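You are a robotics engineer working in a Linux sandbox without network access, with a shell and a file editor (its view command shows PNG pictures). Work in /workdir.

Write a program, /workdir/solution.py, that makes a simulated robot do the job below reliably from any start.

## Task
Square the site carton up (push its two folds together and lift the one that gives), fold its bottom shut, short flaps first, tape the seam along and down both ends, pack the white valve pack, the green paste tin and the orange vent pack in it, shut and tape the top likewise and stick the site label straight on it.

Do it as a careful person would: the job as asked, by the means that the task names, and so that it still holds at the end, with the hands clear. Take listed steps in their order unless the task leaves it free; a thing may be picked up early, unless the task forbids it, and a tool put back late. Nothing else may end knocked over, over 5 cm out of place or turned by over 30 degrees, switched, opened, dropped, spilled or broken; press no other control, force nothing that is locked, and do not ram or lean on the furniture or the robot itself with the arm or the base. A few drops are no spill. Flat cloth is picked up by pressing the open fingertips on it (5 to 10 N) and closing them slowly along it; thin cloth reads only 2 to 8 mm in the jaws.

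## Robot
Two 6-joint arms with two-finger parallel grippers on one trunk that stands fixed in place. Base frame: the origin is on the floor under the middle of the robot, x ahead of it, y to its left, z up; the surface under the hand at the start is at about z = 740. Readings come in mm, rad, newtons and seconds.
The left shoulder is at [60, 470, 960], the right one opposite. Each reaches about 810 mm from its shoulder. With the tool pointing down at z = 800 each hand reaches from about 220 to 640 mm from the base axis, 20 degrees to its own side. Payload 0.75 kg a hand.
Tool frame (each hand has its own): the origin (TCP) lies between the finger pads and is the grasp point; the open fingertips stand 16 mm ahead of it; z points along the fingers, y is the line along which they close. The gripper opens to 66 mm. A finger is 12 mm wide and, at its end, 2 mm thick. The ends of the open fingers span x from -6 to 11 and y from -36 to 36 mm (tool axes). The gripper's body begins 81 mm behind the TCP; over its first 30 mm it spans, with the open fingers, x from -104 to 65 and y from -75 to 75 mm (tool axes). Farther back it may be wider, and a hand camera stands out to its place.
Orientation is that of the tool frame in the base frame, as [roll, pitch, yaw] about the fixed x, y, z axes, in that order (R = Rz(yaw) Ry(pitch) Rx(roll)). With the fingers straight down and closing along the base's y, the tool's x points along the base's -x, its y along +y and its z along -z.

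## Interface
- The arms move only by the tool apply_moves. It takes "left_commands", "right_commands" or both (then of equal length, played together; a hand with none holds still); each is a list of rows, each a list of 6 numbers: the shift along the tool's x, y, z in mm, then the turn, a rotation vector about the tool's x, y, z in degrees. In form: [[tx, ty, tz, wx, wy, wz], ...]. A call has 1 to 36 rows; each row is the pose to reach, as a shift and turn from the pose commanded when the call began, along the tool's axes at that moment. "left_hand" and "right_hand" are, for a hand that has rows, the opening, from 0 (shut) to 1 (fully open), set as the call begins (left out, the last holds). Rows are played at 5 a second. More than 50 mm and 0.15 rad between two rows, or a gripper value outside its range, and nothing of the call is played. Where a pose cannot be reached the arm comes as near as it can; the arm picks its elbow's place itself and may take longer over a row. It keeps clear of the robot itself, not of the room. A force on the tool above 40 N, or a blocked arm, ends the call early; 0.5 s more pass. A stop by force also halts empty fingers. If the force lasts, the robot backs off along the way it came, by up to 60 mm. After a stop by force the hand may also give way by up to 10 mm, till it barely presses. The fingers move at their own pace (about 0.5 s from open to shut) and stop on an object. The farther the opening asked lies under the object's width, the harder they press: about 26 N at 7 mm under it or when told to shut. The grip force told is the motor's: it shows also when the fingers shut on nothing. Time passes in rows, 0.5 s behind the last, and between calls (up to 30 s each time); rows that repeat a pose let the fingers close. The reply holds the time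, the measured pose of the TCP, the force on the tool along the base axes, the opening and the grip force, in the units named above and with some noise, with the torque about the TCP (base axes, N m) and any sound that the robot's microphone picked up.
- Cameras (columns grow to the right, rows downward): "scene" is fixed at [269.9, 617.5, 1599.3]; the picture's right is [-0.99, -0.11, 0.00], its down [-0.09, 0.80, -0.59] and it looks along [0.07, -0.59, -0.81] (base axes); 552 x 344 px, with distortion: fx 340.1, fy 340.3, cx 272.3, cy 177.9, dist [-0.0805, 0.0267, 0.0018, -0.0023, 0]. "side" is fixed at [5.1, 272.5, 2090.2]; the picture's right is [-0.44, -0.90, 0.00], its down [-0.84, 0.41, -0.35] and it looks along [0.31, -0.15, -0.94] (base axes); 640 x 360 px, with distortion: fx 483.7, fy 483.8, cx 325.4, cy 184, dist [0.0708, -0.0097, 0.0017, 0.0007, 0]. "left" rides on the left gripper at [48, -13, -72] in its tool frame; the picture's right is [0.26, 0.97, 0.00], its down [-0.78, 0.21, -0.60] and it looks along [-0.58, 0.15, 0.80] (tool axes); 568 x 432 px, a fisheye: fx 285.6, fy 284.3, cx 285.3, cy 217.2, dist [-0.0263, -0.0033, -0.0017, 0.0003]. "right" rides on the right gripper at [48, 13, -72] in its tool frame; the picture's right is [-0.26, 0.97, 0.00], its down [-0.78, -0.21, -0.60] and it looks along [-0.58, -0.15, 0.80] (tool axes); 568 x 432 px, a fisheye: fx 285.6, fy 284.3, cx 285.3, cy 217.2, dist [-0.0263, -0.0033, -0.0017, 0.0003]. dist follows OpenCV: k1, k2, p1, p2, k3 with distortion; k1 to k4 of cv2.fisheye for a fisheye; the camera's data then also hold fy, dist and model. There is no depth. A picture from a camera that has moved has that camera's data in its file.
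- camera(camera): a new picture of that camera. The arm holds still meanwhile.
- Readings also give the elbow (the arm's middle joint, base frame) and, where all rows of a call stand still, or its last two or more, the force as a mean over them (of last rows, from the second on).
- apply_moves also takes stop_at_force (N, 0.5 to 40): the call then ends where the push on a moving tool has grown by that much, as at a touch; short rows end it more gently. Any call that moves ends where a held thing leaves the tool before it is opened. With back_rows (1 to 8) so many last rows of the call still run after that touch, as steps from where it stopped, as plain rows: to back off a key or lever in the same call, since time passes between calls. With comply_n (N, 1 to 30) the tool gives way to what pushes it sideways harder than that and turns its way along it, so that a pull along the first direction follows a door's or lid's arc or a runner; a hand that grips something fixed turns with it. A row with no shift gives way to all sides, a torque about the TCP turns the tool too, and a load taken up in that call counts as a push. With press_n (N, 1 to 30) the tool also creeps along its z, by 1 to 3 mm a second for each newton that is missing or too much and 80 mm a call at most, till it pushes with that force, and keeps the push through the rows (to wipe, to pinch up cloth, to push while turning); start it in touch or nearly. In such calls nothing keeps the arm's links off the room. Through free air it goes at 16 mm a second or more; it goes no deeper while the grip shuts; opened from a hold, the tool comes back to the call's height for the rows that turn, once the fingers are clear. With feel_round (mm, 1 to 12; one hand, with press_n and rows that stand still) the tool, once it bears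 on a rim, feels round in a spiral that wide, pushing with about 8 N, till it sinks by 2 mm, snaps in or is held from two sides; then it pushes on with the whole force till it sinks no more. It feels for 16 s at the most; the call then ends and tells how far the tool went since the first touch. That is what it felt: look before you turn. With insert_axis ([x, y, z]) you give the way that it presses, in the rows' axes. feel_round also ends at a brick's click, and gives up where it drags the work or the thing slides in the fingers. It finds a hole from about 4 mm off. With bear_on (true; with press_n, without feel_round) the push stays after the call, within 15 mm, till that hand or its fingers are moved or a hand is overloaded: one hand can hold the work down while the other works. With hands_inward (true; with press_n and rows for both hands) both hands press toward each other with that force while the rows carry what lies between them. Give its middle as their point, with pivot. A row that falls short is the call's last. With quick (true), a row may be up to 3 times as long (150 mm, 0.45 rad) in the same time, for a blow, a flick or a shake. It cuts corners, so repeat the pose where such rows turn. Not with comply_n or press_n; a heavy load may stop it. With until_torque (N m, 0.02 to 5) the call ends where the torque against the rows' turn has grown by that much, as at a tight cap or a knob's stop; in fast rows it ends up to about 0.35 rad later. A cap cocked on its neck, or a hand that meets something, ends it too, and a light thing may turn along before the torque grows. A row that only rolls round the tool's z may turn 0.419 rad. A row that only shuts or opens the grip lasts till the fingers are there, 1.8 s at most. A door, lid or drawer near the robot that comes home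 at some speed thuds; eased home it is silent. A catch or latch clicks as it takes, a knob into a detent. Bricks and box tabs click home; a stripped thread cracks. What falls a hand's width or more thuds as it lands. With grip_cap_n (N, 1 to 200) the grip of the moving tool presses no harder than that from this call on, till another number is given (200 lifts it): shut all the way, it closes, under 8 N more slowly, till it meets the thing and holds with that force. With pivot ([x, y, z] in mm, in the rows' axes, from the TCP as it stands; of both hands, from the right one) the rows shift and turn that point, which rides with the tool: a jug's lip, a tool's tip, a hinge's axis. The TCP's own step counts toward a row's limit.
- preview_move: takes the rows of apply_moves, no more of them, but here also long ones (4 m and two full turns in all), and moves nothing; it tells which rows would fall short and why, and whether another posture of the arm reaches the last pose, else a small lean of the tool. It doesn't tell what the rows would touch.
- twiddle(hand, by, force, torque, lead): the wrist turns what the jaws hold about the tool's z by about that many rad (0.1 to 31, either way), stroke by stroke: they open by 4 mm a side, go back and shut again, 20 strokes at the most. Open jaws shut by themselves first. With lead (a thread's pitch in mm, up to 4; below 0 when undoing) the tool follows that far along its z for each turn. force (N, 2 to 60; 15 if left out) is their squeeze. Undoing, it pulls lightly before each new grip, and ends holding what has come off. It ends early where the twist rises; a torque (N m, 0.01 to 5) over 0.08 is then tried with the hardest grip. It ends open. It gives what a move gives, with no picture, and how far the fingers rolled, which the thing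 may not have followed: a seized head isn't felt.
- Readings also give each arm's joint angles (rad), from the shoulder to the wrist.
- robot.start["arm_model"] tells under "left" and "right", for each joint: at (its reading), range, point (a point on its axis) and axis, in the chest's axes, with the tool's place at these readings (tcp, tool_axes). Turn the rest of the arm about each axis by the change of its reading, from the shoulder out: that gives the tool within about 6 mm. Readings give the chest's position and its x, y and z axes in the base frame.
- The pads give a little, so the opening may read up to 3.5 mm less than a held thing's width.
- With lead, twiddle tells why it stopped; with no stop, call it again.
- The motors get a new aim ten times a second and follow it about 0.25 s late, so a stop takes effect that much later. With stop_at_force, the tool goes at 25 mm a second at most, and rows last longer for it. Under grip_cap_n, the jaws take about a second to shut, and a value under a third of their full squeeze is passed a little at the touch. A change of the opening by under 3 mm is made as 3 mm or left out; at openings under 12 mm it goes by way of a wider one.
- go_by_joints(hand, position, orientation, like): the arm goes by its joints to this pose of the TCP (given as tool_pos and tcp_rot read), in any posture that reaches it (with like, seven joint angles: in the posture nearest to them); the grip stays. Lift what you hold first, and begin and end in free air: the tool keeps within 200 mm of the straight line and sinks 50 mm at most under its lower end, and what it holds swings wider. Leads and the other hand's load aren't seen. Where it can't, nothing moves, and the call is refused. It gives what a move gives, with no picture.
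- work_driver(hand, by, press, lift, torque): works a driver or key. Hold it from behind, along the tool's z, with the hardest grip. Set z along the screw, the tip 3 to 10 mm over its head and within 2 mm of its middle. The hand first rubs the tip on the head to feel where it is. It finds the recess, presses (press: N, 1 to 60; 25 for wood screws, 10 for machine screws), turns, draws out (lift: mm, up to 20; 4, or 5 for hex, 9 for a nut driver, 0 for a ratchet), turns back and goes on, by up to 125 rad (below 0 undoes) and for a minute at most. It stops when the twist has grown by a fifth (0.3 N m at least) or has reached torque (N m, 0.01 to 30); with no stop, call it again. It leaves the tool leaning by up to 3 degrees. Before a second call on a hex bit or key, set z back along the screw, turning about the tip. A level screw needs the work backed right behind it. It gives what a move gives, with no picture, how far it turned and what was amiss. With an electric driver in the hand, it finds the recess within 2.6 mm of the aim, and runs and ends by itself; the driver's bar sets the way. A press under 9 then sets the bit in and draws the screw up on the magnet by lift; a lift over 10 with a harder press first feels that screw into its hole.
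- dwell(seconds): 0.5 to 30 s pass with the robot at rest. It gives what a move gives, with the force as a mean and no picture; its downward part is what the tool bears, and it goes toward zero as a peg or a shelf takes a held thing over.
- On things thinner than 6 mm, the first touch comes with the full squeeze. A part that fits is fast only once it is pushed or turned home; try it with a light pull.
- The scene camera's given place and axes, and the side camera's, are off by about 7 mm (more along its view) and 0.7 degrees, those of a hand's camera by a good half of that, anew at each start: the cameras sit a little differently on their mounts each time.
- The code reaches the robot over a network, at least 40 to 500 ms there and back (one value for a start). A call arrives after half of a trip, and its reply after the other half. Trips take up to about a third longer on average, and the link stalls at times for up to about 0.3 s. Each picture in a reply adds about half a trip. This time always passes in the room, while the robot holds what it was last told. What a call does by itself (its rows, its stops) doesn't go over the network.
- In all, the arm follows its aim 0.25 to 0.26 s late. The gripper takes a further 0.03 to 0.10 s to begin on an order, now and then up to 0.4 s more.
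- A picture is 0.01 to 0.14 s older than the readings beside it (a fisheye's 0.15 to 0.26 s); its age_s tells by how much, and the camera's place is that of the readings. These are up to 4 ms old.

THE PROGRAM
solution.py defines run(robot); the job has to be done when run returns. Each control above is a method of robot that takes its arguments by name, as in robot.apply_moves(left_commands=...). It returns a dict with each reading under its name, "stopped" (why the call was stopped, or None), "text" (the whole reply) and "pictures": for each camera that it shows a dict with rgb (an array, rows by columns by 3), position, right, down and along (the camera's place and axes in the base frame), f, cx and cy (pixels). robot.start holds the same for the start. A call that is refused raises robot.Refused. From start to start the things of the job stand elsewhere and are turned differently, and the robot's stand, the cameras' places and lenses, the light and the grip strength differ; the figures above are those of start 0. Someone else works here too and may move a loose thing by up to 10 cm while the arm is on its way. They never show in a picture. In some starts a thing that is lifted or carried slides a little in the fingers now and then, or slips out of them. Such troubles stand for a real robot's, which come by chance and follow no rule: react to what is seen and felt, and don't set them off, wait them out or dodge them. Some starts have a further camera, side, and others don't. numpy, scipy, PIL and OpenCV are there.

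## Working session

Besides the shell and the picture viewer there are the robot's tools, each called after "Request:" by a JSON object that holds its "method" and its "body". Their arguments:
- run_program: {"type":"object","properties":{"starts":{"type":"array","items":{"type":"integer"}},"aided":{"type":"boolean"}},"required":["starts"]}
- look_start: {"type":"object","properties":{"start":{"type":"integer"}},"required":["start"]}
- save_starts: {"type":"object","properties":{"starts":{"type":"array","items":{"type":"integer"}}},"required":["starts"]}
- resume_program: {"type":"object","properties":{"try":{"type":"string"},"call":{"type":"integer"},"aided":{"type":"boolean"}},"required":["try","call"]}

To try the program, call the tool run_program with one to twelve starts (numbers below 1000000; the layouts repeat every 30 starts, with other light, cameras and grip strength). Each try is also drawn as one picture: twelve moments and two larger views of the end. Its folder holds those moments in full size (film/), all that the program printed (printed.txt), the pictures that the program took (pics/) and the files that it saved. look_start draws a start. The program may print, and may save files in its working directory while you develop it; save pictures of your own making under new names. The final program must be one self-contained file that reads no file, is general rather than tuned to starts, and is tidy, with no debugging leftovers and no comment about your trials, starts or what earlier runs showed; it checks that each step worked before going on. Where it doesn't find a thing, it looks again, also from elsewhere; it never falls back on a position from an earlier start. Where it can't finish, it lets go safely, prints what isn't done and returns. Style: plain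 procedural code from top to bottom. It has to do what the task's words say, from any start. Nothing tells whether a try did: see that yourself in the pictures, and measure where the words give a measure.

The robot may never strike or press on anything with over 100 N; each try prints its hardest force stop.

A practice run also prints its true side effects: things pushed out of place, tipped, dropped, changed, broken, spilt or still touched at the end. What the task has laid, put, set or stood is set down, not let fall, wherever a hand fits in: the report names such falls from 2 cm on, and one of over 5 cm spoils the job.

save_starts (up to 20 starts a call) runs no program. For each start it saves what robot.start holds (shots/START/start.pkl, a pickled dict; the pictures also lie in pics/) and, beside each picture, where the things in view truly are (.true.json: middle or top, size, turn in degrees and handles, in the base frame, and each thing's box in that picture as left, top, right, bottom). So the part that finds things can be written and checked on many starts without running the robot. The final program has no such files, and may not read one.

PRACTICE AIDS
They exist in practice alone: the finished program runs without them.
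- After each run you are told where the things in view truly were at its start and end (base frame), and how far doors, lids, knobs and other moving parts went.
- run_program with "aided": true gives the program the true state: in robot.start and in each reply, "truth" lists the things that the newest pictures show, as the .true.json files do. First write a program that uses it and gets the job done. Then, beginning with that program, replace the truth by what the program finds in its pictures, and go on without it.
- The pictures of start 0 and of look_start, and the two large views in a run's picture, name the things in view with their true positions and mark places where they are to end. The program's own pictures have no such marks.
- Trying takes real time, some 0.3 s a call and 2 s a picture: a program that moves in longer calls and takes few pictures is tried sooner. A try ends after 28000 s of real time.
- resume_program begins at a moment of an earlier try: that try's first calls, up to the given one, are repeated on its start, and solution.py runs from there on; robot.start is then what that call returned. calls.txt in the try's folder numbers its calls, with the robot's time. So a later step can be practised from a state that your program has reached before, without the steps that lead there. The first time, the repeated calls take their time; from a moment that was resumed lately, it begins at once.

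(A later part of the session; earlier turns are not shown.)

```bash
cd /workdir; cat src/b_room.py src/c_carton.py src/d_sight.py
```

```text
# ---------------------------------------------------------------- keeping clear

def lattice(xs, ys, zs, radius):
    return np.array([[x, y, z, radius] for x in xs for y in ys for z in zs], float)


FINGER = np.vstack([lattice(np.array([-1, 0, 1]) * wide + (z + 64) / 24, [r, thick - r], [z], r)
                    for z, wide, thick, r in ((14, 4, 2, 1), (4, 6, 6, 2), (-8, 9, 10, 3), (-20, 11, 14, 4),
                                              (-34, 14, 21, 5), (-48, 18, 26, 6), (-64, 18, 26, 6))])
HAND = np.vstack([lattice([-11, 11], np.linspace(-64, 64, 9), [-86], 11),
                  lattice([30, 52], [-22, 0, 22], [-80], 14),
                  lattice([-46, -65, -84, -103], [-11, 11], [-107, -125], 11),
                  lattice([0], [0], np.linspace(-125, -205, 5), 38)])


def grip_balls(width):
    """The gripper as balls (x, y, z, radius) in the tool frame."""
    finger = FINGER + [0, width / 2, 0, 0]
    return np.vstack([finger, finger * [1, -1, 1, 1], HAND])


def moved(T, balls):
    return np.column_stack([at(T, balls[:, :3]), balls[:, 3]])


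def arm_balls(hand, q, width=None, laden=True):
    upper, fore, _, T = links(hand, q)
    held = [moved(T, S["held"][hand])] if laden and S["held"][hand] is not None else []
    return np.vstack([moved(T, grip_balls(opening(hand) if width is None else width)),
                      moved(fore, lattice([0], [0], np.linspace(0, 280, 8), 38)),
                      moved(upper, lattice([0], [0], [180, 240, 290], 45))] + held)


def block(T, size, centre=(0, 0, 0)):
    return inv(T @ pose(centre)), np.asarray(size, float) / 2


def room(skip=()):
    return [b for name, blocks in S["room"].items() if name not in skip for b in blocks]


def distance(balls, blocks):
    """The least distance between some balls and some blocks."""
    if not blocks:
        return 999.0
    back, half = np.array([b[0] for b in blocks]), np.array([b[1] for b in blocks])
    d = np.abs(balls[:, :3] @ back[:, :3, :3].transpose(0, 2, 1) + back[:, None, :3, 3]) - half[:, None]
    return (np.linalg.norm(np.maximum(d, 0), axis=2) + np.minimum(d.max(2), 0) - balls[:, 3]).min()


def apart(a, b):
    a, b = a[a[:, 3] > 4.5], b[b[:, 3] > 4.5]
    d2 = (a[:, :3] ** 2).sum(1)[:, None] + (b[:, :3] ** 2).sum(1) - 2 * a[:, :3] @ b[:, :3].T
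    return (np.sqrt(np.maximum(d2, 0)) - a[:, 3:] - b[:, 3]).min()


def other(hand):
    return "left" if hand == "right" else "right"


def ease(q):
    """Degrees to the nearest joint limit or stretched joint, where the wrist's counts as well."""
    return leeway(q) if q is None else min(leeway(q), np.degrees(q[4]) - 8)


def margin(hand, poses, skip=(), width=None, beside=None, extra=()):
    """How well an arm can take a run of poses: the least of its clearance (mm) and three times its ease.

    It is to keep clear of the room, of some extra blocks and of the balls beside it."""
    path = [inverse(hand, T) for T in poses]
    least = 3 * min(ease(q) for q in path)
    if least < 0:
        return least - 50
    if len(path) > 1 and np.abs(np.diff(path, axis=0)).max() > 1.7:
        return -50.0
    blocks = room(skip) + list(extra)
    for q in path:
        balls = arm_balls(hand, q, width)
        least = min(least, distance(balls, blocks), 999 if beside is None else apart(balls, beside))
    return least


def choose(rate, options, enough=20.0):
    """The first option that is rated well enough, or else the best one; with its rating."""
    best = (-9999.0, None)
    for option in options:
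        best = max(best, (rate(*option), option), key=lambda b: b[0])
        if best[0] >= enough:
            break
    return best


def route(hand, goal, skip=(), keep=25.0):
    """Corners of a way in joint angles that keeps clear of the room and the other arm."""
    start, blocks, partner = S["aim"][hand], room(skip), arm_balls(other(hand), S["aim"][other(hand)])

    def free(q):
        balls = arm_balls(hand, q)
        return min(distance(balls, blocks), apart(balls, partner) - 10)

    ends = [(q, free(q) - 2) for q in (start, goal)]

    def passable(a, b):
        count = int(np.abs(b - a) @ [600, 600, 500, 250, 300, 150] / 25) + 2
        way = np.linspace(a, b, count)
        for q in way[np.argsort(np.arange(count) * 0.618 % 1)]:
            if free(q) < min(keep, *(there + 40 * np.abs(q - end).max() for end, there in ends)):
                return False
        return True

    if passable(start, goal):
        return [start, goal]
    chance = np.random.default_rng(0)
    trees = [[[start]], [[goal]]]
    for k in range(900):
        mine, theirs = trees[k % 2], trees[1 - k % 2]
        way = mine[chance.integers(len(mine))]
        lift = np.array([0, -0.5, -0.2, 0, 0, 0]) * chance.random()
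        q = way[-1] + (theirs[0][0] - way[-1]) * chance.random() * 0.5 + lift + chance.normal(0, 0.08 + k / 2500, 6)
        if ease(q) < 2 or not passable(way[-1], q):
            continue
        mine.append(way + [q])
        for rest in sorted(theirs, key=lambda w: np.abs(w[-1] - q).sum())[:2]:
            if passable(q, rest[-1]):
                corners = mine[-1] + rest[::-1] if k % 2 == 0 else rest + mine[-1][::-1]
                short = [0]
                while short[-1] < len(corners) - 1:
                    i = short[-1]
                    short.append(next(j for j in range(len(corners) - 1, i, -1)
                                      if j == i + 1 or passable(corners[i], corners[j])))
                return [corners[i] for i in short]
    raise Trouble(f"no clear way was found for the {hand} arm")


def make_way(hand, poses):
    """Park the other arm, if it is idle and would be in the way at some poses."""
    idle = other(hand)
    if opening(idle) > 60 and not S["push"][idle].any():
        beside = arm_balls(idle, S["aim"][idle])
        if min(apart(arm_balls(hand, q), beside) for q in solved(hand, poses)) < 45:
            travel(idle, PARKED)


def travel(hand, goal, skip=(), speed=200, then=(), **options):
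    """Take an arm through free air to joint angles, or to a tool pose from which it then goes on through others."""
    if goal.shape == (4, 4):
        make_way(hand, [goal, *then])
        goal = solved(hand, [goal])[0]
    for q in route(hand, goal, skip)[1:]:
        swing({hand: q}, speed, **options)


def backed(T, by):
    return T @ pose([0, 0, -by])


def withdraw(hand, back=0.0, rise=0.0, speed=70):
    """Draw a hand back along its fingers and then lift it, as far as its joints allow."""
    T = tool(hand)
    way = [backed(T, d) for d in np.arange(5, back + 1, 5)] + [shifted(backed(T, back), d * Z) for d in np.arange(5, rise + 1, 5)]
    way = [W for W in way if leeway(inverse(hand, W)) > 1]
    if way:
        follow({hand: way}, speed)


def furnish(edge):
    """The fixed things: the bench from its front edge on, and the robot's own stand."""
    S["room"]["bench"] = [block(pose([edge + 400, 0, BENCH - 100]), [800, 2400, 200])]
    S["room"]["stand"] = [block(pose([-10, 0, 735]), [400, 1300, 200])]


# ---------------------------------------------------------------- the carton's shape

LENGTH, WIDTH, HEIGHT, BOARD, FLAP = 227.0, 157.0, 105.5, 3.5, 76.0
STILTS = 51.0 + FLAP  # height of the carton's middle when it stands on straight flaps
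FAR, BACK, NEAR, FRONT = range(4)  # its sides, along +x, +y, -x and -y; FAR and NEAR are the short ones
SIDES = ("far", "back", "near", "front")
OPEN, SHUT = (0, 0, 0, 0), (90, 90, 90, 90)


def carton(K, upper=OPEN, lower=OPEN, shear=0.0):
    """K is its middle, with x along its length and z toward the upper flaps; flaps count degrees inward."""
    return dict(K=K, upper=np.array(upper, float), lower=np.array(lower, float), shear=shear)


def lying(B, angle, upper=OPEN, lower=OPEN):
    """The carton on its front wall, whose middle is at B, with the short walls raised by an angle."""
    return carton(B @ pose([75 * cosd(angle), 0, BOARD + 75 * sind(angle)], turn(90 * X)), upper, lower, angle - 90)


def hinge(box, side, end=1):
    """Frame of a flap's crease: x along it, y inward, z along the straight flap."""
    across = rot_z(np.radians(box["shear"])) @ Y
    if side in (FAR, NEAR):
        out, middle, rise = (1 - side) * np.cross(across, Z), (1 - side) * 110 * X, 47.0
    else:
        out, middle, rise = (2 - side) * Y, (2 - side) * 75 * across, 51.0
    return box["K"] @ pose(middle + out * BOARD / 2 + end * rise * Z, np.column_stack([np.cross(-out, end * Z), -out, end * Z]))


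def flap(box, side, angle, end=1):
    """Frame of a flap that is folded inward by an angle."""
    return hinge(box, side, end) @ pose(np.zeros(3), rot_x(-np.radians(angle)))


def carton_parts(box, without=()):
    parts = []
    for side in range(4):
        span, rise = (150, 47) if side in (FAR, NEAR) else (220, 51)
        parts.append(part(hinge(box, side), [span + 2, BOARD, 2 * rise + 2], "card", [0, 0, -rise]))
        parts += [part(flap(box, side, box[name][side], end), [span - 4, BOARD, FLAP], "card", [0, 0, FLAP / 2])
                  for end, name in ((1, "upper"), (-1, "lower")) if end < 0 or side not in without]
    return parts


def outline(parts, spacing=30.0):
    """Balls along the edges of some flat parts."""
    balls = []
    for T, _, half, _ in parts:
        steps = [np.linspace(-h, h, int(2 * h / spacing) + 2) if h > 5 else [0.0] for h in half]
        points = lattice(*steps, 2.0)
        balls.append(moved(T, points[(np.abs(points[:, :3]) > half - 1e-6).any(1)]))
    return np.vstack(balls)


# ---------------------------------------------------------------- fitting shapes to pictures

# Ranges of warmth, redness and lightness, each against the bench's own colour.
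COLOURS = {"card": ([0.12, -0.25, -1.7], [1.2, 0.13, 0.6]), "tape": ([0.42, -0.4, -1.5], [1.5, -0.02, 0.8]),
           "orange": ([0.4, -0.12, -1.5], [1.6, 0.4, 0.6]), "green": ([-0.45, -1.5, -1.5], [0.2, -0.25, 0.8]),
           "blue": ([-1.5, -0.3, -1.5], [-0.3, 0.3, 0.6]), "white": ([-0.3, -0.1, 0.2], [-0.03, 0.15, 2.0]),
           "pale": ([-1.2, -0.15, -0.55], [-0.06, 0.2, 2.0]), "slate": ([-0.35, -0.1, -1.8], [-0.07, 0.15, -0.15]),
           "dark": ([-0.4, -0.25, -4.0], [0.3, 0.25, -0.7])}


def tones(view):
    if "tones" not in view:
        logs = np.log((view["rgb"].astype(np.float32) + 4) / (S["white"][view["name"]] + 4))
        view["tones"] = (logs @ np.array([[0.64, 0.77, 0], [0.13, -1.41, 1], [-0.77, 0.64, 0]])).astype(np.float32)
    return view["tones"]


def likeness(shades, colour):
    low, high = COLOURS[colour]
    return np.clip(np.minimum(shades - low, high - shades) / [0.08, 0.08, 0.2] + 0.5, 0, 1).prod(-1)


def balance(views):
    """Take each camera's colour of the bench as its neutral."""
    points = grid([360, -600, BENCH], 12 * X, 12 * Y, 25, 78)
    for name in {view["name"] for view in views}:
        seen = np.vstack([shades[inside] for view in views if view["name"] == name
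                          for shades, inside in [sampled(view, points)]]).astype(np.float32)
        seen = seen[(seen.min(1) > 60) & (seen.max(1) < 1.45 * seen.min(1))]
        S["white"][name] = np.median(seen, 0)


def uncovered(view):
    """The pixels that show neither of the arms."""
    if "clear" not in view:
        clear = np.ones(view["rgb"].shape[:2], np.uint8)
        balls = view["arms"]
        near = at(inv(view["place"]), balls[:, :3])
        far = np.linalg.norm(near, axis=1)
        shown = (near[:, 2] > 0.3 * far) & (far > 1.3 * balls[:, 3] + 12)
        sizes = view["f"] * (balls[:, 3] + 3.5) / (far if view["model"] == "fisheye" else near[:, 2] + 1e-6) + 2
        for (u, v), size in zip(project(view, balls[shown, :3]), sizes[shown]):
            cv2.circle(clear, (int(u), int(v)), int(size), 0, -1)
        if view["name"] in SIDE:
            clear = cv2.morphologyEx(clear, cv2.MORPH_OPEN, np.ones((25, 25)))
        view["clear"] = clear
    return view["clear"]


def part(T, size, colour, centre=(0, 0, 0), corners=4):
    """A box, or with more corners a cylinder about z: its frame, its outline, its half size and its colour."""
    a = (np.arange(corners) + 0.5) * 360 / corners
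    ring = np.column_stack([cosd(a), sind(a)]) * (np.sqrt(2) if corners == 4 else 1.01)
    return T @ pose(centre), ring * np.array(size[:2]) / 2, np.array(size, float) / 2, colour


def as_blocks(parts):
    return [(inv(T), half) for T, _, half, _ in parts]


def first_hits(eye, points, blocks):
    """For each block and point: at what share of the way from the eye to the point its ray meets the block."""
    back, half = np.array([b[0] for b in blocks]), np.array([b[1] for b in blocks])[:, None]
    start = (back[:, :3, :3] @ eye + back[:, :3, 3])[:, None]
    way = (points - eye) @ back[:, :3, :3].transpose(0, 2, 1) + 1e-9
    a, b = (-half - start) / way, (half - start) / way
    enter, leave = np.minimum(a, b).max(2), np.maximum(a, b).min(2)
    return np.where((enter < leave) & (enter > 0), enter, np.inf)


def rim_points(parts, eye, spacing):
    """Points along the parts' rims as the eye sees them: part numbers, places and directions in each part."""
    out = []
    for k, (T, ring, half, _) in enumerate(parts):
        e = at(inv(T), eye)
        along = np.roll(ring, -1, 0) - ring
        facing = along[:, 1] * (e[0] - ring[:, 0]) > along[:, 0] * (e[1] - ring[:, 1])
        rims = [(np.r_[ring[i], z], np.r_[along[i], 0]) for z in (-half[2], half[2])
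                for i in np.flatnonzero(facing != ((e[2] - z) * z > 0))]
        rims += [(np.r_[ring[i], -half[2]], 2 * half[2] * Z) for i in np.flatnonzero(facing != np.roll(facing, 1))]
        for start, way in rims:
            count = round(np.linalg.norm(way) / spacing + 0.2)
            out += [(k, *(start + way * (i + 0.5) / count), *way) for i in range(count)]
    out = np.array(out).reshape(-1, 7)
    return out[:, 0].astype(int), out[:, 1:4], out[:, 4:]


def carried(parts, index, local):
    frames = np.array([p[0] for p in parts])[index]
    return np.einsum("nij,nj->ni", frames[:, :3, :3], local) + frames[:, :3, 3]


def rim_profiles(parts, view, others, reach, spacing):
    """How much like a rim the picture looks at each step across the visible rims of some parts."""
    eye = view["place"][:3, 3]
    index, local, along = rim_points(parts, eye, spacing)
    points = carried(parts, index, local)
    outward = np.cross(carried(parts, index, local + along) - points, points - eye)
    outward /= np.linalg.norm(outward, axis=1)[:, None] + 1e-9
    outward *= np.sign((outward * (points - carried(parts, index, 0 * local))).sum(1))[:, None]
    hits = first_hits(eye, points + 3 * outward, as_blocks(parts) + others)
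    hits[index, np.arange(len(index))] = np.inf
    pixels = project(view, points)
    keep = (hits.min(0) > 1.004) & in_picture(view, pixels, reach + 3) & (points[:, 2] > BENCH - 3)
    if not keep.any():
        return None
    index, local, pixels, hits = index[keep], local[keep], pixels[keep], hits[:len(parts), keep]
    run = project(view, carried(parts, index, local + 0.01 * along[keep])) - pixels
    run /= np.linalg.norm(run, axis=1)[:, None] + 1e-9
    normal = run[:, ::-1] * [1, -1]
    normal *= np.sign((normal * (project(view, (points + outward)[keep]) - pixels)).sum(1))[:, None]
    line = pixels[:, None] + np.arange(-reach - 2.5, reach + 3)[None, :, None] * normal[:, None]
    shades = sum(cv2.remap(tones(view), *(line + side * run[:, None]).astype(np.float32).transpose(2, 0, 1),
                           cv2.INTER_LINEAR) for side in (-1.5, -0.5, 0.5, 1.5)) / 4
    clear = cv2.remap(uncovered(view), *line.astype(np.float32).transpose(2, 0, 1), cv2.INTER_NEAREST)
    colours = np.array([p[3] for p in parts])
    like = np.zeros(clear.shape)
    for colour in set(colours[index]):
        like[colours[index] == colour] = likeness(shades[colours[index] == colour], colour)
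    step = np.linalg.norm((shades[:, 3:-2] - shades[:, 2:-3] + 0.5 * (shades[:, 4:-1] - shades[:, 1:-4])) * [2, 2, 1], axis=2)
    inner, outer = (like[:, :-5] + like[:, 1:-4]) / 2, (like[:, 4:-1] + like[:, 5:]) / 2
    free = ~(np.isfinite(hits) & (colours[:, None] == colours[index])).any(0)
    gate = np.where(free[:, None], 0.15 + 0.15 * inner + 0.7 * np.maximum(inner - outer, 0), 0.5 * inner)
    seen = (clear[:, :-5] & clear[:, 5:]) > 0
    shown = seen[:, reach]
    return dict(index=index[shown], local=local[shown], pixels=pixels[shown], normal=normal[shown], free=free[shown],
                step=step[shown], score=(gate * step / (step + 0.15) * seen)[shown])


def fit(shape, guess, spread, views, skip=(), doubt=15.0, spacing=12.0):
    """Adjust the numbers of a shape till its rims lie on those in the pictures.

    Returns the numbers, the share of the outline that was found, and how far each number may be off."""
    guess, spread = np.array(guess, float), np.array(spread, float)
    numbers, others, found, sure = guess.copy(), room(("bench", "stand", *skip)), 0.0, np.diag(spread ** -2.0)
    for span in [d for d in (doubt, doubt, doubt / 2, doubt / 4) if d > 4] + [3.0, 3.0]:
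        parts, rows = shape(numbers), []
        nudged = [shape(numbers + d) for d in np.eye(len(numbers)) * 0.05]
        for view in views:
            scale = view["f"] / np.linalg.norm(parts[0][0][:3, 3] - view["place"][:3, 3])
            reach = int(np.clip(span * scale, 3, 30))
            rim = rim_profiles(parts, view, others, reach, spacing)
            if not rim or not len(rim["index"]):
                continue
            n, step = np.arange(len(rim["index"])), rim["step"]
            peak = (step >= np.roll(step, 1, 1)) & (step >= np.roll(step, -1, 1))
            peak[:, [0, -1]] = False
            score = rim["score"] * peak * np.exp(-0.5 * np.linspace(-1, 1, 2 * reach + 1) ** 2)
            best = np.clip(score.argmax(1), 1, 2 * reach - 1)
            a, b, c = (step[n, best + i] for i in (-1, 0, 1))
            miss = best - reach + np.clip(0.5 * (a - c) / (a - 2 * b + c - 1e-9), -0.5, 0.5)
            slope = [((project(view, carried(p, rim["index"], rim["local"])) - rim["pixels"]) * rim["normal"]).sum(1) * 20
                     for p in nudged]
            noise = np.hypot(0.6, 0.8 * scale)
            rows.append(np.column_stack([miss / noise, score[n, best], rim["free"], np.full(len(n), reach / noise / 3),
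                                         np.array(slope).T / noise]))
        if not rows:
            return numbers, 0.0, spread
        rows = np.vstack(rows)
        miss, strength, free, wide, slope = *rows[:, :4].T, rows[:, 4:]
        change = np.zeros(len(numbers))
        for tighten in (3, 2, 1, 1, 1):
            weight = 0.3 * strength / (1 + ((miss - slope @ change) / (tighten * wide)) ** 2) ** 2
            sure = slope.T @ (slope * weight[:, None]) + np.diag(spread ** -2.0)
            change = np.linalg.solve(sure, slope.T @ (miss * weight) + (guess - numbers) / spread ** 2)
        numbers = numbers + change
        found = (free * (strength > 0.25) * (np.abs(miss - slope @ change) < 2)).sum() / (free.sum() + 3)
    return numbers, found, np.sqrt(np.diag(np.linalg.inv(sure)))
```

```bash
cd /workdir; cat src/e_things.py src/f_poses.py src/h_look.py
```

```text
# ---------------------------------------------------------------- finding the things

# Each thing's parts (size, colour, middle, corners), in a frame that lies on the bench under it.
THINGS = {
    "flat carton": [((372, 254, 9), "card", (0, 0, 4.5), 4)],
    "feeder": [((114, 76, 1), "white", (0, 0, 75.2), 4), ((110, 120, 74), "slate", (32, 0, 37), 4)],
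    "tape gun": [((133, 21, 30), "blue", (-87, -18, 29), 4), ((74, 74, 1), "blue", (34, 8, 53.5), 20),
                 ((110, 110, 48), "tape", (34, 8, 29), 24), ((25, 25, 50), "dark", (141, -50, 29), 12)],
    "leaflet": [((50, 420, 1), "white", (25, 0, 0), 4)],
    "valve pack": [((95, 48, 38), "pale", (0, 0, 19), 4)],
    "paste tin": [((53, 53, 36), "green", (0, 0, 18), 16)],
    "vent pack": [((60, 42, 32), "orange", (0, 0, 16), 4), ((60, 13, 0.4), "pale", (0, 0, 32.2), 4)],
}
GOODS = ("valve pack", "paste tin", "vent pack")


def shape(name, T):
    if name == "leaflet":
        return [part(T @ spun(-61.3 * Y), (309, 420, 1), "white", (154.5, 0, 0))]
    return [part(T, *piece) for piece in THINGS[name]]


def stains(views, points, colour):
    """How much of a colour the pictures show at an array of points, and where any of them sees it."""
    total = weight = np.zeros(points.shape[:2])
    for view in views:
        both, inside = sampled(view, points, np.dstack([tones(view), uncovered(view)]))
        way = points - view["place"][:3, 3]
        share = inside * (both[..., 3] > 0.9) * (view["f"] * way[..., 2] / (way ** 2).sum(2)) ** 2
        total, weight = total + share * likeness(both[..., :3], colour), weight + share
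    return (total / (weight + 1e-9)).astype(np.float32), weight > 0


def spot(pieces, views, middle, span, yaws, allowed=None):
    """The likeliest places (x, y, yaw) for a thing, by the colours of its parts' tops."""
    corner, count = np.asarray(middle[:2]) - span, (np.full(2, 2) * span / 4).astype(int)
    rim = int(max(np.hypot(*size[:2]) / 2 + np.hypot(*centre[:2]) for size, _, centre, _ in pieces) / 4) + 5
    scores = np.zeros((len(yaws), count[1], count[0]))
    for size, colour, centre, corners in pieces:
        top = BENCH + centre[2] + size[2] / 2
        found = stains(views, grid([*(corner - 4 * rim), top], 4 * X, 4 * Y, *(count + 2 * rim)), colour)[0]
        for score, yaw in zip(scores, yaws):
            T, ring, _, _ = part(placed(0, 0, yaw), size, colour, centre, corners)
            inside = np.zeros((2 * rim + 1, 2 * rim + 1), np.float32)
            cv2.fillConvexPoly(inside, (4 * at(T, np.c_[ring, 0 * ring[:, 0]])[:, :2] + 16 * rim).astype(np.int32), 1, shift=4)
            around = cv2.dilate(inside, np.ones((9, 9))) - inside
            score += cv2.matchTemplate(found, inside / inside.sum() - around / around.sum(), cv2.TM_CCORR)
    points = grid([*corner, BENCH], 4 * X, 4 * Y, *count)
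    if allowed:
        scores *= allowed(points)
    best = []
    for _ in range(3):
        k, row, column = np.unravel_index(scores.argmax(), scores.shape)
        best.append((scores.max() / len(pieces), [*points[row, column, :2], yaws[k]]))
        scores *= np.linalg.norm(points - points[row, column], axis=2) > 30
    return best


def note(name, T):
    """Remember where a thing is, also as something to keep clear of."""
    S["at"][name] = T
    S["room"][name] = as_blocks(shape(name, T))
    if name == "tape gun":
        S["room"][name].append(block(T, [90, 56, 58], [108, -34, 29]))


def find(name, views, near=None, within=150):
    """Look for a thing in some pictures, near a place or all over the bench. True if it was found."""
    def allowed(points):
        free = points[..., 0] > S["edge"] - 10
        for other_name, T in S["at"].items():
            if other_name != name and other_name in THINGS and other_name != "leaflet":
                for size, _, centre, _ in THINGS[other_name]:
                    free &= (np.abs(at(inv(T), points) - centre)[..., :2] > np.array(size[:2]) / 2).any(2)
        return free & (points[..., 1] < S["left edge"])

    middle, span = ((570, -100), np.array([380, 700])) if near is None else (near[:3, 3], np.full(2, within))
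    yaws = {"paste tin": [0], "flat carton": range(-180, 0, 4), "leaflet": range(-40, 41, 4), "feeder": range(-72, 73, 6),
            "tape gun": range(-180, 180, 6)}.get(name, range(-90, 90, 10))
    tries = []
    for score, guess in spot(THINGS[name], views, middle, span, list(yaws), allowed):
        close = [view for view in views if in_picture(view, project(view, [*guess[:2], BENCH + 30]), -60)]
        close.sort(key=lambda view: np.linalg.norm(view["place"][:3, 3] - [*guess[:2], BENCH]))
        numbers, share, _ = fit(lambda p: shape(name, placed(*p)), guess, [20, 20, 0.01 if name == "paste tin" else 10],
                                close[:6], [name], 30 if name == "leaflet" else 14)
        tries.append((score + share, score, share, numbers))
    _, score, share, numbers = max(tries, key=lambda t: t[0])
    S["quality"] = (score, share, sorted(t[0] for t in tries)[-2])
    if score < 0.15 or share < 0.25:
        return False
    note(name, placed(*numbers))
    return True


def bench_edge(views, corner, outward, along, steps, length):
    """How far outward from a corner of the searched strip the bench ends: where it gets darker and colder."""
    points = grid([*corner, BENCH], 3 * outward, 8 * along, steps, length // 8)
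    drops = []
    for view in views:
        both, inside = sampled(view, points, np.dstack([tones(view), uncovered(view)]))
        level, shown = both[..., :3] @ [3, 0, 1], inside & (both[..., 3] > 0.9) & (likeness(both[..., :3], "card") < 0.5)
        drops.append(np.ma.masked_array(np.clip(level[:, :-3] - level[:, 3:], -0.4, 0.4), ~(shown[:, :-3] & shown[:, 3:])))
    drops = np.ma.concatenate(drops)
    return 3 * (np.argmax(drops.sum(0).filled(0) / (drops.count(0) + 40)) + 1.5)


def take_stock():
    """Survey the bench and find its edges and all things on it."""
    for _ in range(2):
        views = survey()
        balance(views)
        S["edge"] = 420 - bench_edge(views, (420, -550), -X, Y, 85, 900)
        S["left edge"] = 280 + bench_edge(views, (S["edge"] + 20, 280), Y, X, 130, 400)
        furnish(S["edge"])
        missing = [name for name in THINGS if not find(name, views)]
        if not missing:
            return
    raise Trouble("not found on the bench: " + ", ".join(missing))


# ---------------------------------------------------------------- the hands' poses at the carton

def at_fold(point, tilt, lean, sense, y):
    """Fingers that point toward +x by a tilt and toward -y by a lean, with the lower corner of a tip's edge at y leading, at a point."""
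    rotation = turn(-np.sign(tilt) * lean / 2 * Z) @ turn(-lean * X) @ axes([sind(tilt), 0, -cosd(tilt)], x=-sense * Y)
    corners = [rotation @ [x, y * np.sign(rotation[0, 1] * tilt), 16] for x in (-3, 9)]
    return pose(point - min(corners, key=lambda corner: corner[2]), rotation)


def stop_finger(B, lean, sense, back=0.0):
    """The shut left fingers on the bench, against the carton's left fold."""
    return B @ at_fold([-110 - back, 0, 2.8 * cosd(lean)], 35, lean, sense, 2.5)


def fold_line(angle):
    return np.array([110 + 150 * cosd(angle), 0, BOARD + 150 * sind(angle)])


def fold_push(B, angle, back=0.0, rise=0.0):
    """The right fingers, 24 mm apart, with the lower tip on the line of the right fold."""
    return B @ at_fold(fold_line(angle) + [back, 0, rise], -min(25 + angle / 3, 45), 0, 1, -12)


def fold_fork(B, angle, back=0.0):
    """The right fingers, 24 mm apart, astride the raised right fold."""
    tilt = min(50, 90 - angle / 2)
    depth = 24 * sind(tilt) - BOARD
    under = (BOARD - depth * cosd(angle)) / sind(max(angle, 90 - tilt))
    return B @ at_fold(fold_line(angle) + [under + back * cosd(angle / 2), 0, back * sind(angle / 2) - depth], -tilt, 0, 1, -12)


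def deep_pinch(box, side, along, lean, sense, short=0.0, pitch=0.0):
    """The fingers astride an upper flap and down to the wall under it, or short of that by some mm."""
    rotation = turn(pitch * X) @ axes([-sense * sind(lean), 0, -cosd(lean)], y=sense * Y)
    tip = [along + short * sense * sind(lean), 0, FLAP - 87 + 0.4 * abs(lean - 10) + short]
    return hinge(box, side) @ tip_at(tip, rotation)


def finger_on(box, side, angle, tilt, width, reach=52.0):
    """The right hand with its outer fingertip on the outside of a flap, and its body leaning inward by a tilt."""
    lean, sense, along = {NEAR: (-13, -1, -30), FAR: (13, 1, 30), FRONT: (0, 1, 10)}[side]
    rotation = turn(-tilt * X) @ axes([sind(lean), 0, -cosd(lean)], y=sense * Y)
    point = turn(-angle * X) @ [along, -BOARD / 2, reach]
    return hinge(box, side) @ tip_at(point + rotation[:, 1] * sense * width / 2, rotation)


def end_pinch(box, angle, slope, sense):
    """The left hand on the near end of the back flap."""
    return flap(box, BACK, angle) @ tip_at([78, 0, 55], axes([-cosd(slope), 0, -sind(slope)], y=sense * Y))


def wedge(box, height):
    """The open right fingers between the tips of the short flaps."""
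    return box["K"] @ tip_at([0, 5, 47 + height], axes([0, sind(2), -cosd(2)], x=-Y))


def on_top(K, x, y, heading, tilt, camera_up, height=0.0):
    """Fingertips side by side on the shut carton's top; the tool points along a heading, tilted from upright."""
    way = np.array([cosd(heading), sind(heading), 0])
    return K @ tip_at([x, y, HEIGHT / 2 + 5 * sind(tilt) + height], axes(way * sind(tilt) - Z * cosd(tilt), x=camera_up * way))


def gun_grip(slant):
    """The tool in the gun's frame, on its handle and slanted toward its nose."""
    return pose([-58, -18, 23], axes([sind(slant), 0, -cosd(slant)], x=X))


GUN_GRIP = gun_grip(45)
ROLLER = np.array([141.0, -50, 29])
GUN_BALLS = np.vstack([lattice(np.linspace(-142, -30, 7), [-18], [29], 12), lattice([141], [-50], [15, 29, 43], 12.5),
                       lattice([100, 120], [-30], [13, 29, 45], 12),
                       [[34 + 40 * cosd(a), 8 + 40 * sind(a), z, 15] for a in range(0, 360, 30) for z in (19, 39)]])


def gun_on(K, x, z, pitch):
    """The gun's frame with its roller's axle at x and z in the plane of the seam, nose down by a pitch."""
    rotation = turn(pitch * Y) @ turn(90 * X)
    return K @ pose(np.array([x, 0, z]) - rotation @ ROLLER, rotation)


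def on_edge(K, end, tilt, sense, skew, width=44.0):
    """Open fingers astride an upright edge, the far front one (end 1) or the near back one (-1)."""
    inward = end * np.array([-cosd(45 + skew), sind(45 + skew), 0])
    middle = end * np.array([LENGTH - width * sind(45 + skew), width * cosd(45 + skew) - WIDTH, 0]) / 2
    return K @ tip_at(middle - 20 * Z - inward * (5 + 4 * abs(sind(tilt))),
                      axes(inward * cosd(tilt) - Z * sind(tilt), y=sense * np.cross(Z, inward)))


def label_grip(skew):
    """The left tool in the label's frame, pinching its near end."""
    return tip_at([-42, 0, 0], axes([cosd(22), 0, -sind(22)], y=-Z) @ turn(skew * Y))


def size_of(name):
    return THINGS[name][0][0]


def good_grip(name, heading, lean, slide=0.0, roll=0.0, depth=15.0):
    """The tool in a good's frame, with the fingertips some way down its sides."""
    rotation = turn(roll * X) @ axes([sind(lean), 0, -cosd(lean)], x=-X)
    return spun(heading * Z) @ tip_at([lean / 4 + slide, 0, size_of(name)[2] - depth], rotation)


def packing_grip(name, heading=0):
    return good_grip(name, heading, 27, {"valve pack": 17, "paste tin": -3, "vent pack": 3}[name], 0, 13)


def headings(name):
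    return range(0, 360, 15) if name == "paste tin" else (0, 180)


def stowing(K, name, middle=0.0):
    """The packing hand's ways into the carton and out again: it enters in the middle and leans toward an end."""
    end, grip = {"valve pack": -1, "paste tin": 1, "vent pack": 0}[name], packing_grip(name)

    def hand(x, y, rise, tilt):
        foot = [x + (99 + size_of(name)[2] / 2) * sind(tilt), y - grip[0, 3],
                8 - HEIGHT / 2 + rise + size_of(name)[1] / 2 * abs(sind(tilt))]
        return K @ pose(foot, turn(-tilt * Y) @ turn(90 * Z)) @ grip

    inward = [hand(middle, 18, 185, 0), hand(middle, 20, 110, 0), hand(middle, 30, 48, 0),
              hand(25 * end, 31, 26, 19 * end), hand(25 * end, 31, 3, 19 * end)]
    return inward, [hand(25 * end, 31, 35, 19 * end), hand(middle, 30, 60, 0), hand(middle, 30, 185, 0)]


def laying(K, x, height, skew):
    """The left hand with the label's near end at x over the carton's top."""
    return K @ pose([x + 42, 32, HEIGHT / 2 + height]) @ label_grip(skew)


# ---------------------------------------------------------------- looking again

def vantage(hand, target, away, bearing=0.0):
    """A tool pose from which a hand's camera sees a point past the fingers; the bearing counts from the arm's own."""
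    radial = np.degrees(np.arctan2(*(target - SHOULDER[hand][:3, 3])[1::-1]))
    beside = arm_balls(other(hand), S["aim"][other(hand)])

    def stand(farther, aside, slope, roll):
        heading = radial + bearing + aside
        way = np.array([cosd(slope) * cosd(heading), cosd(slope) * sind(heading), -sind(slope)])
        rotation = axes(way, x=-Z) @ turn(roll * Z) @ turn(17 * Y)
        return pose(target - way * (away + farther) - rotation @ S["mount"][hand][:3, 3], rotation)

    rating, option = choose(lambda *o: margin(hand, [stand(*o)], beside=beside),
                            product((0, 60, 130), (0, 20, -20, 40, -40), (55, 45, 65, 35), (0, 50, -50)), 35)
    return stand(*option) if rating > 10 else None


def peer(hand, target, away=380.0, bearing=0.0):
    """A list with one picture of a point, or an empty one if the hand cannot get a sight of it."""
    T = vantage(hand, np.asarray(target, float), away, bearing)
    if T is None:
        return []
    travel(hand, T, grip={hand: 66})
    return [look(hand)]


def see(name, hands=(L, R)):
    """Find a thing anew, near where it last was: first from close by, then from farther off and from other sides."""
    for away, bearing in ((300, 0), (420, 35), (480, -35)):
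        target = at(S["at"][name], 30 * Z)
        views = [view for hand in hands for view in peer(hand, target, away + 100 * (name == "flat carton"), bearing)]
        if views and find(name, views, S["at"][name], 150 if away < 450 else 300):
            return S["at"][name]
    raise Trouble(f"the {name} was not found again")


def still_there(name, hand):
    """Whether a last look from close by shows a thing where it was seen; small differences are taken over."""
    T = S["at"][name]
    numbers, share, _ = fit(lambda p: shape(name, placed(*p)), [*T[:2, 3], yaw_of(T)],
                            [5, 5, 0.01 if name == "paste tin" else 3], [look(hand)], [name], 8, 8)
    if share < 0.35 or np.hypot(*(numbers[:2] - T[:2, 3])) > 12:
        return False
    note(name, placed(*numbers))
    return True


def note_carton(box):
    S["carton"], S["room"]["carton"] = box, as_blocks(carton_parts(box))
    return box


def fit_carton(box, views, play_mm=15.0, flaps=(10, 10, 10, 10)):
    """Fit the carton to some pictures, where it may have moved by some mm and its upper flaps by some degrees."""
    K = shifted(box["K"], (BENCH - min(T[2, 3] - np.abs(T[2, :3]) @ half for T, _, half, _ in carton_parts(box))) * Z)
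    flaps = np.where(box["upper"] == 90, 0, flaps)

    def varied(p):
        shear = box["shear"] + p[4]
        sink = 75 * (cosd(shear) - cosd(box["shear"])) * (K[2, 2] < 0.5)
        return carton(shifted(turned(K, K[:3, 3], p[3] * Z), p[:3] + sink * Z), box["upper"] + p[5:9] * (flaps > 0), box["lower"] + p[9:], shear)

    loose = np.where(box["lower"] < 60, 6.0, 0.01)
    spread = [play_mm, play_mm, 1.0, play_mm / 2, 8.0 if loose.min() > 1 else 0.01, *np.maximum(flaps, 1e-6), *loose]
    numbers, share, _ = fit(lambda p: carton_parts(varied(p)), np.zeros(13), spread, views, CARTON, play_mm)
    return varied(numbers), share


def sweep_for_carton(box, views):
    """Fits of the carton that start from the likeliest places around where it last was."""
    K, lies = box["K"], box["K"][2, 2] < 0.5
    size = (LENGTH, 2 * STILTS) if lies else (LENGTH, WIDTH)
    top = WIDTH if lies else K[2, 3] - BENCH + 50
    slices = [((*size, 1), "card", (0, 0, z), 4) for z in (5, top / 2, top)]
    places = spot(slices, views, K[:3, 3], np.full(2, 170), list(yaw_of(K) + np.arange(-88, 89, 8)))
    return [fit_carton(dict(box, K=shifted(turned(K, K[:3, 3], (yaw - yaw_of(K)) * Z), np.r_[x, y, K[2, 3]] - K[:3, 3])), views, 30)
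            for _, (x, y, yaw) in places]


def see_carton(box, moving=(L, R), play_mm=15.0, flaps=(10, 10, 10, 10)):
    """Look at the carton, which should be about as given. The hands that are not moving look from where they are."""
    note_carton(box)
    for bearing in (0, 30, -30):
        views = [view for hand in SIDE for view in (peer(hand, box["K"][:3, 3], 400, bearing * SIDE[hand])
                                                    if hand in moving else [look(hand)])]
        tries = [fit_carton(box, views, play_mm, flaps)]
        if tries[0][1] < 0.6 and len(moving) == 2:
            tries += sweep_for_carton(box, views)
        seen, share = max(tries, key=lambda t: t[1])
        if share > 0.45:
            return note_carton(seen)
    raise Trouble("the carton does not look as it should")
```

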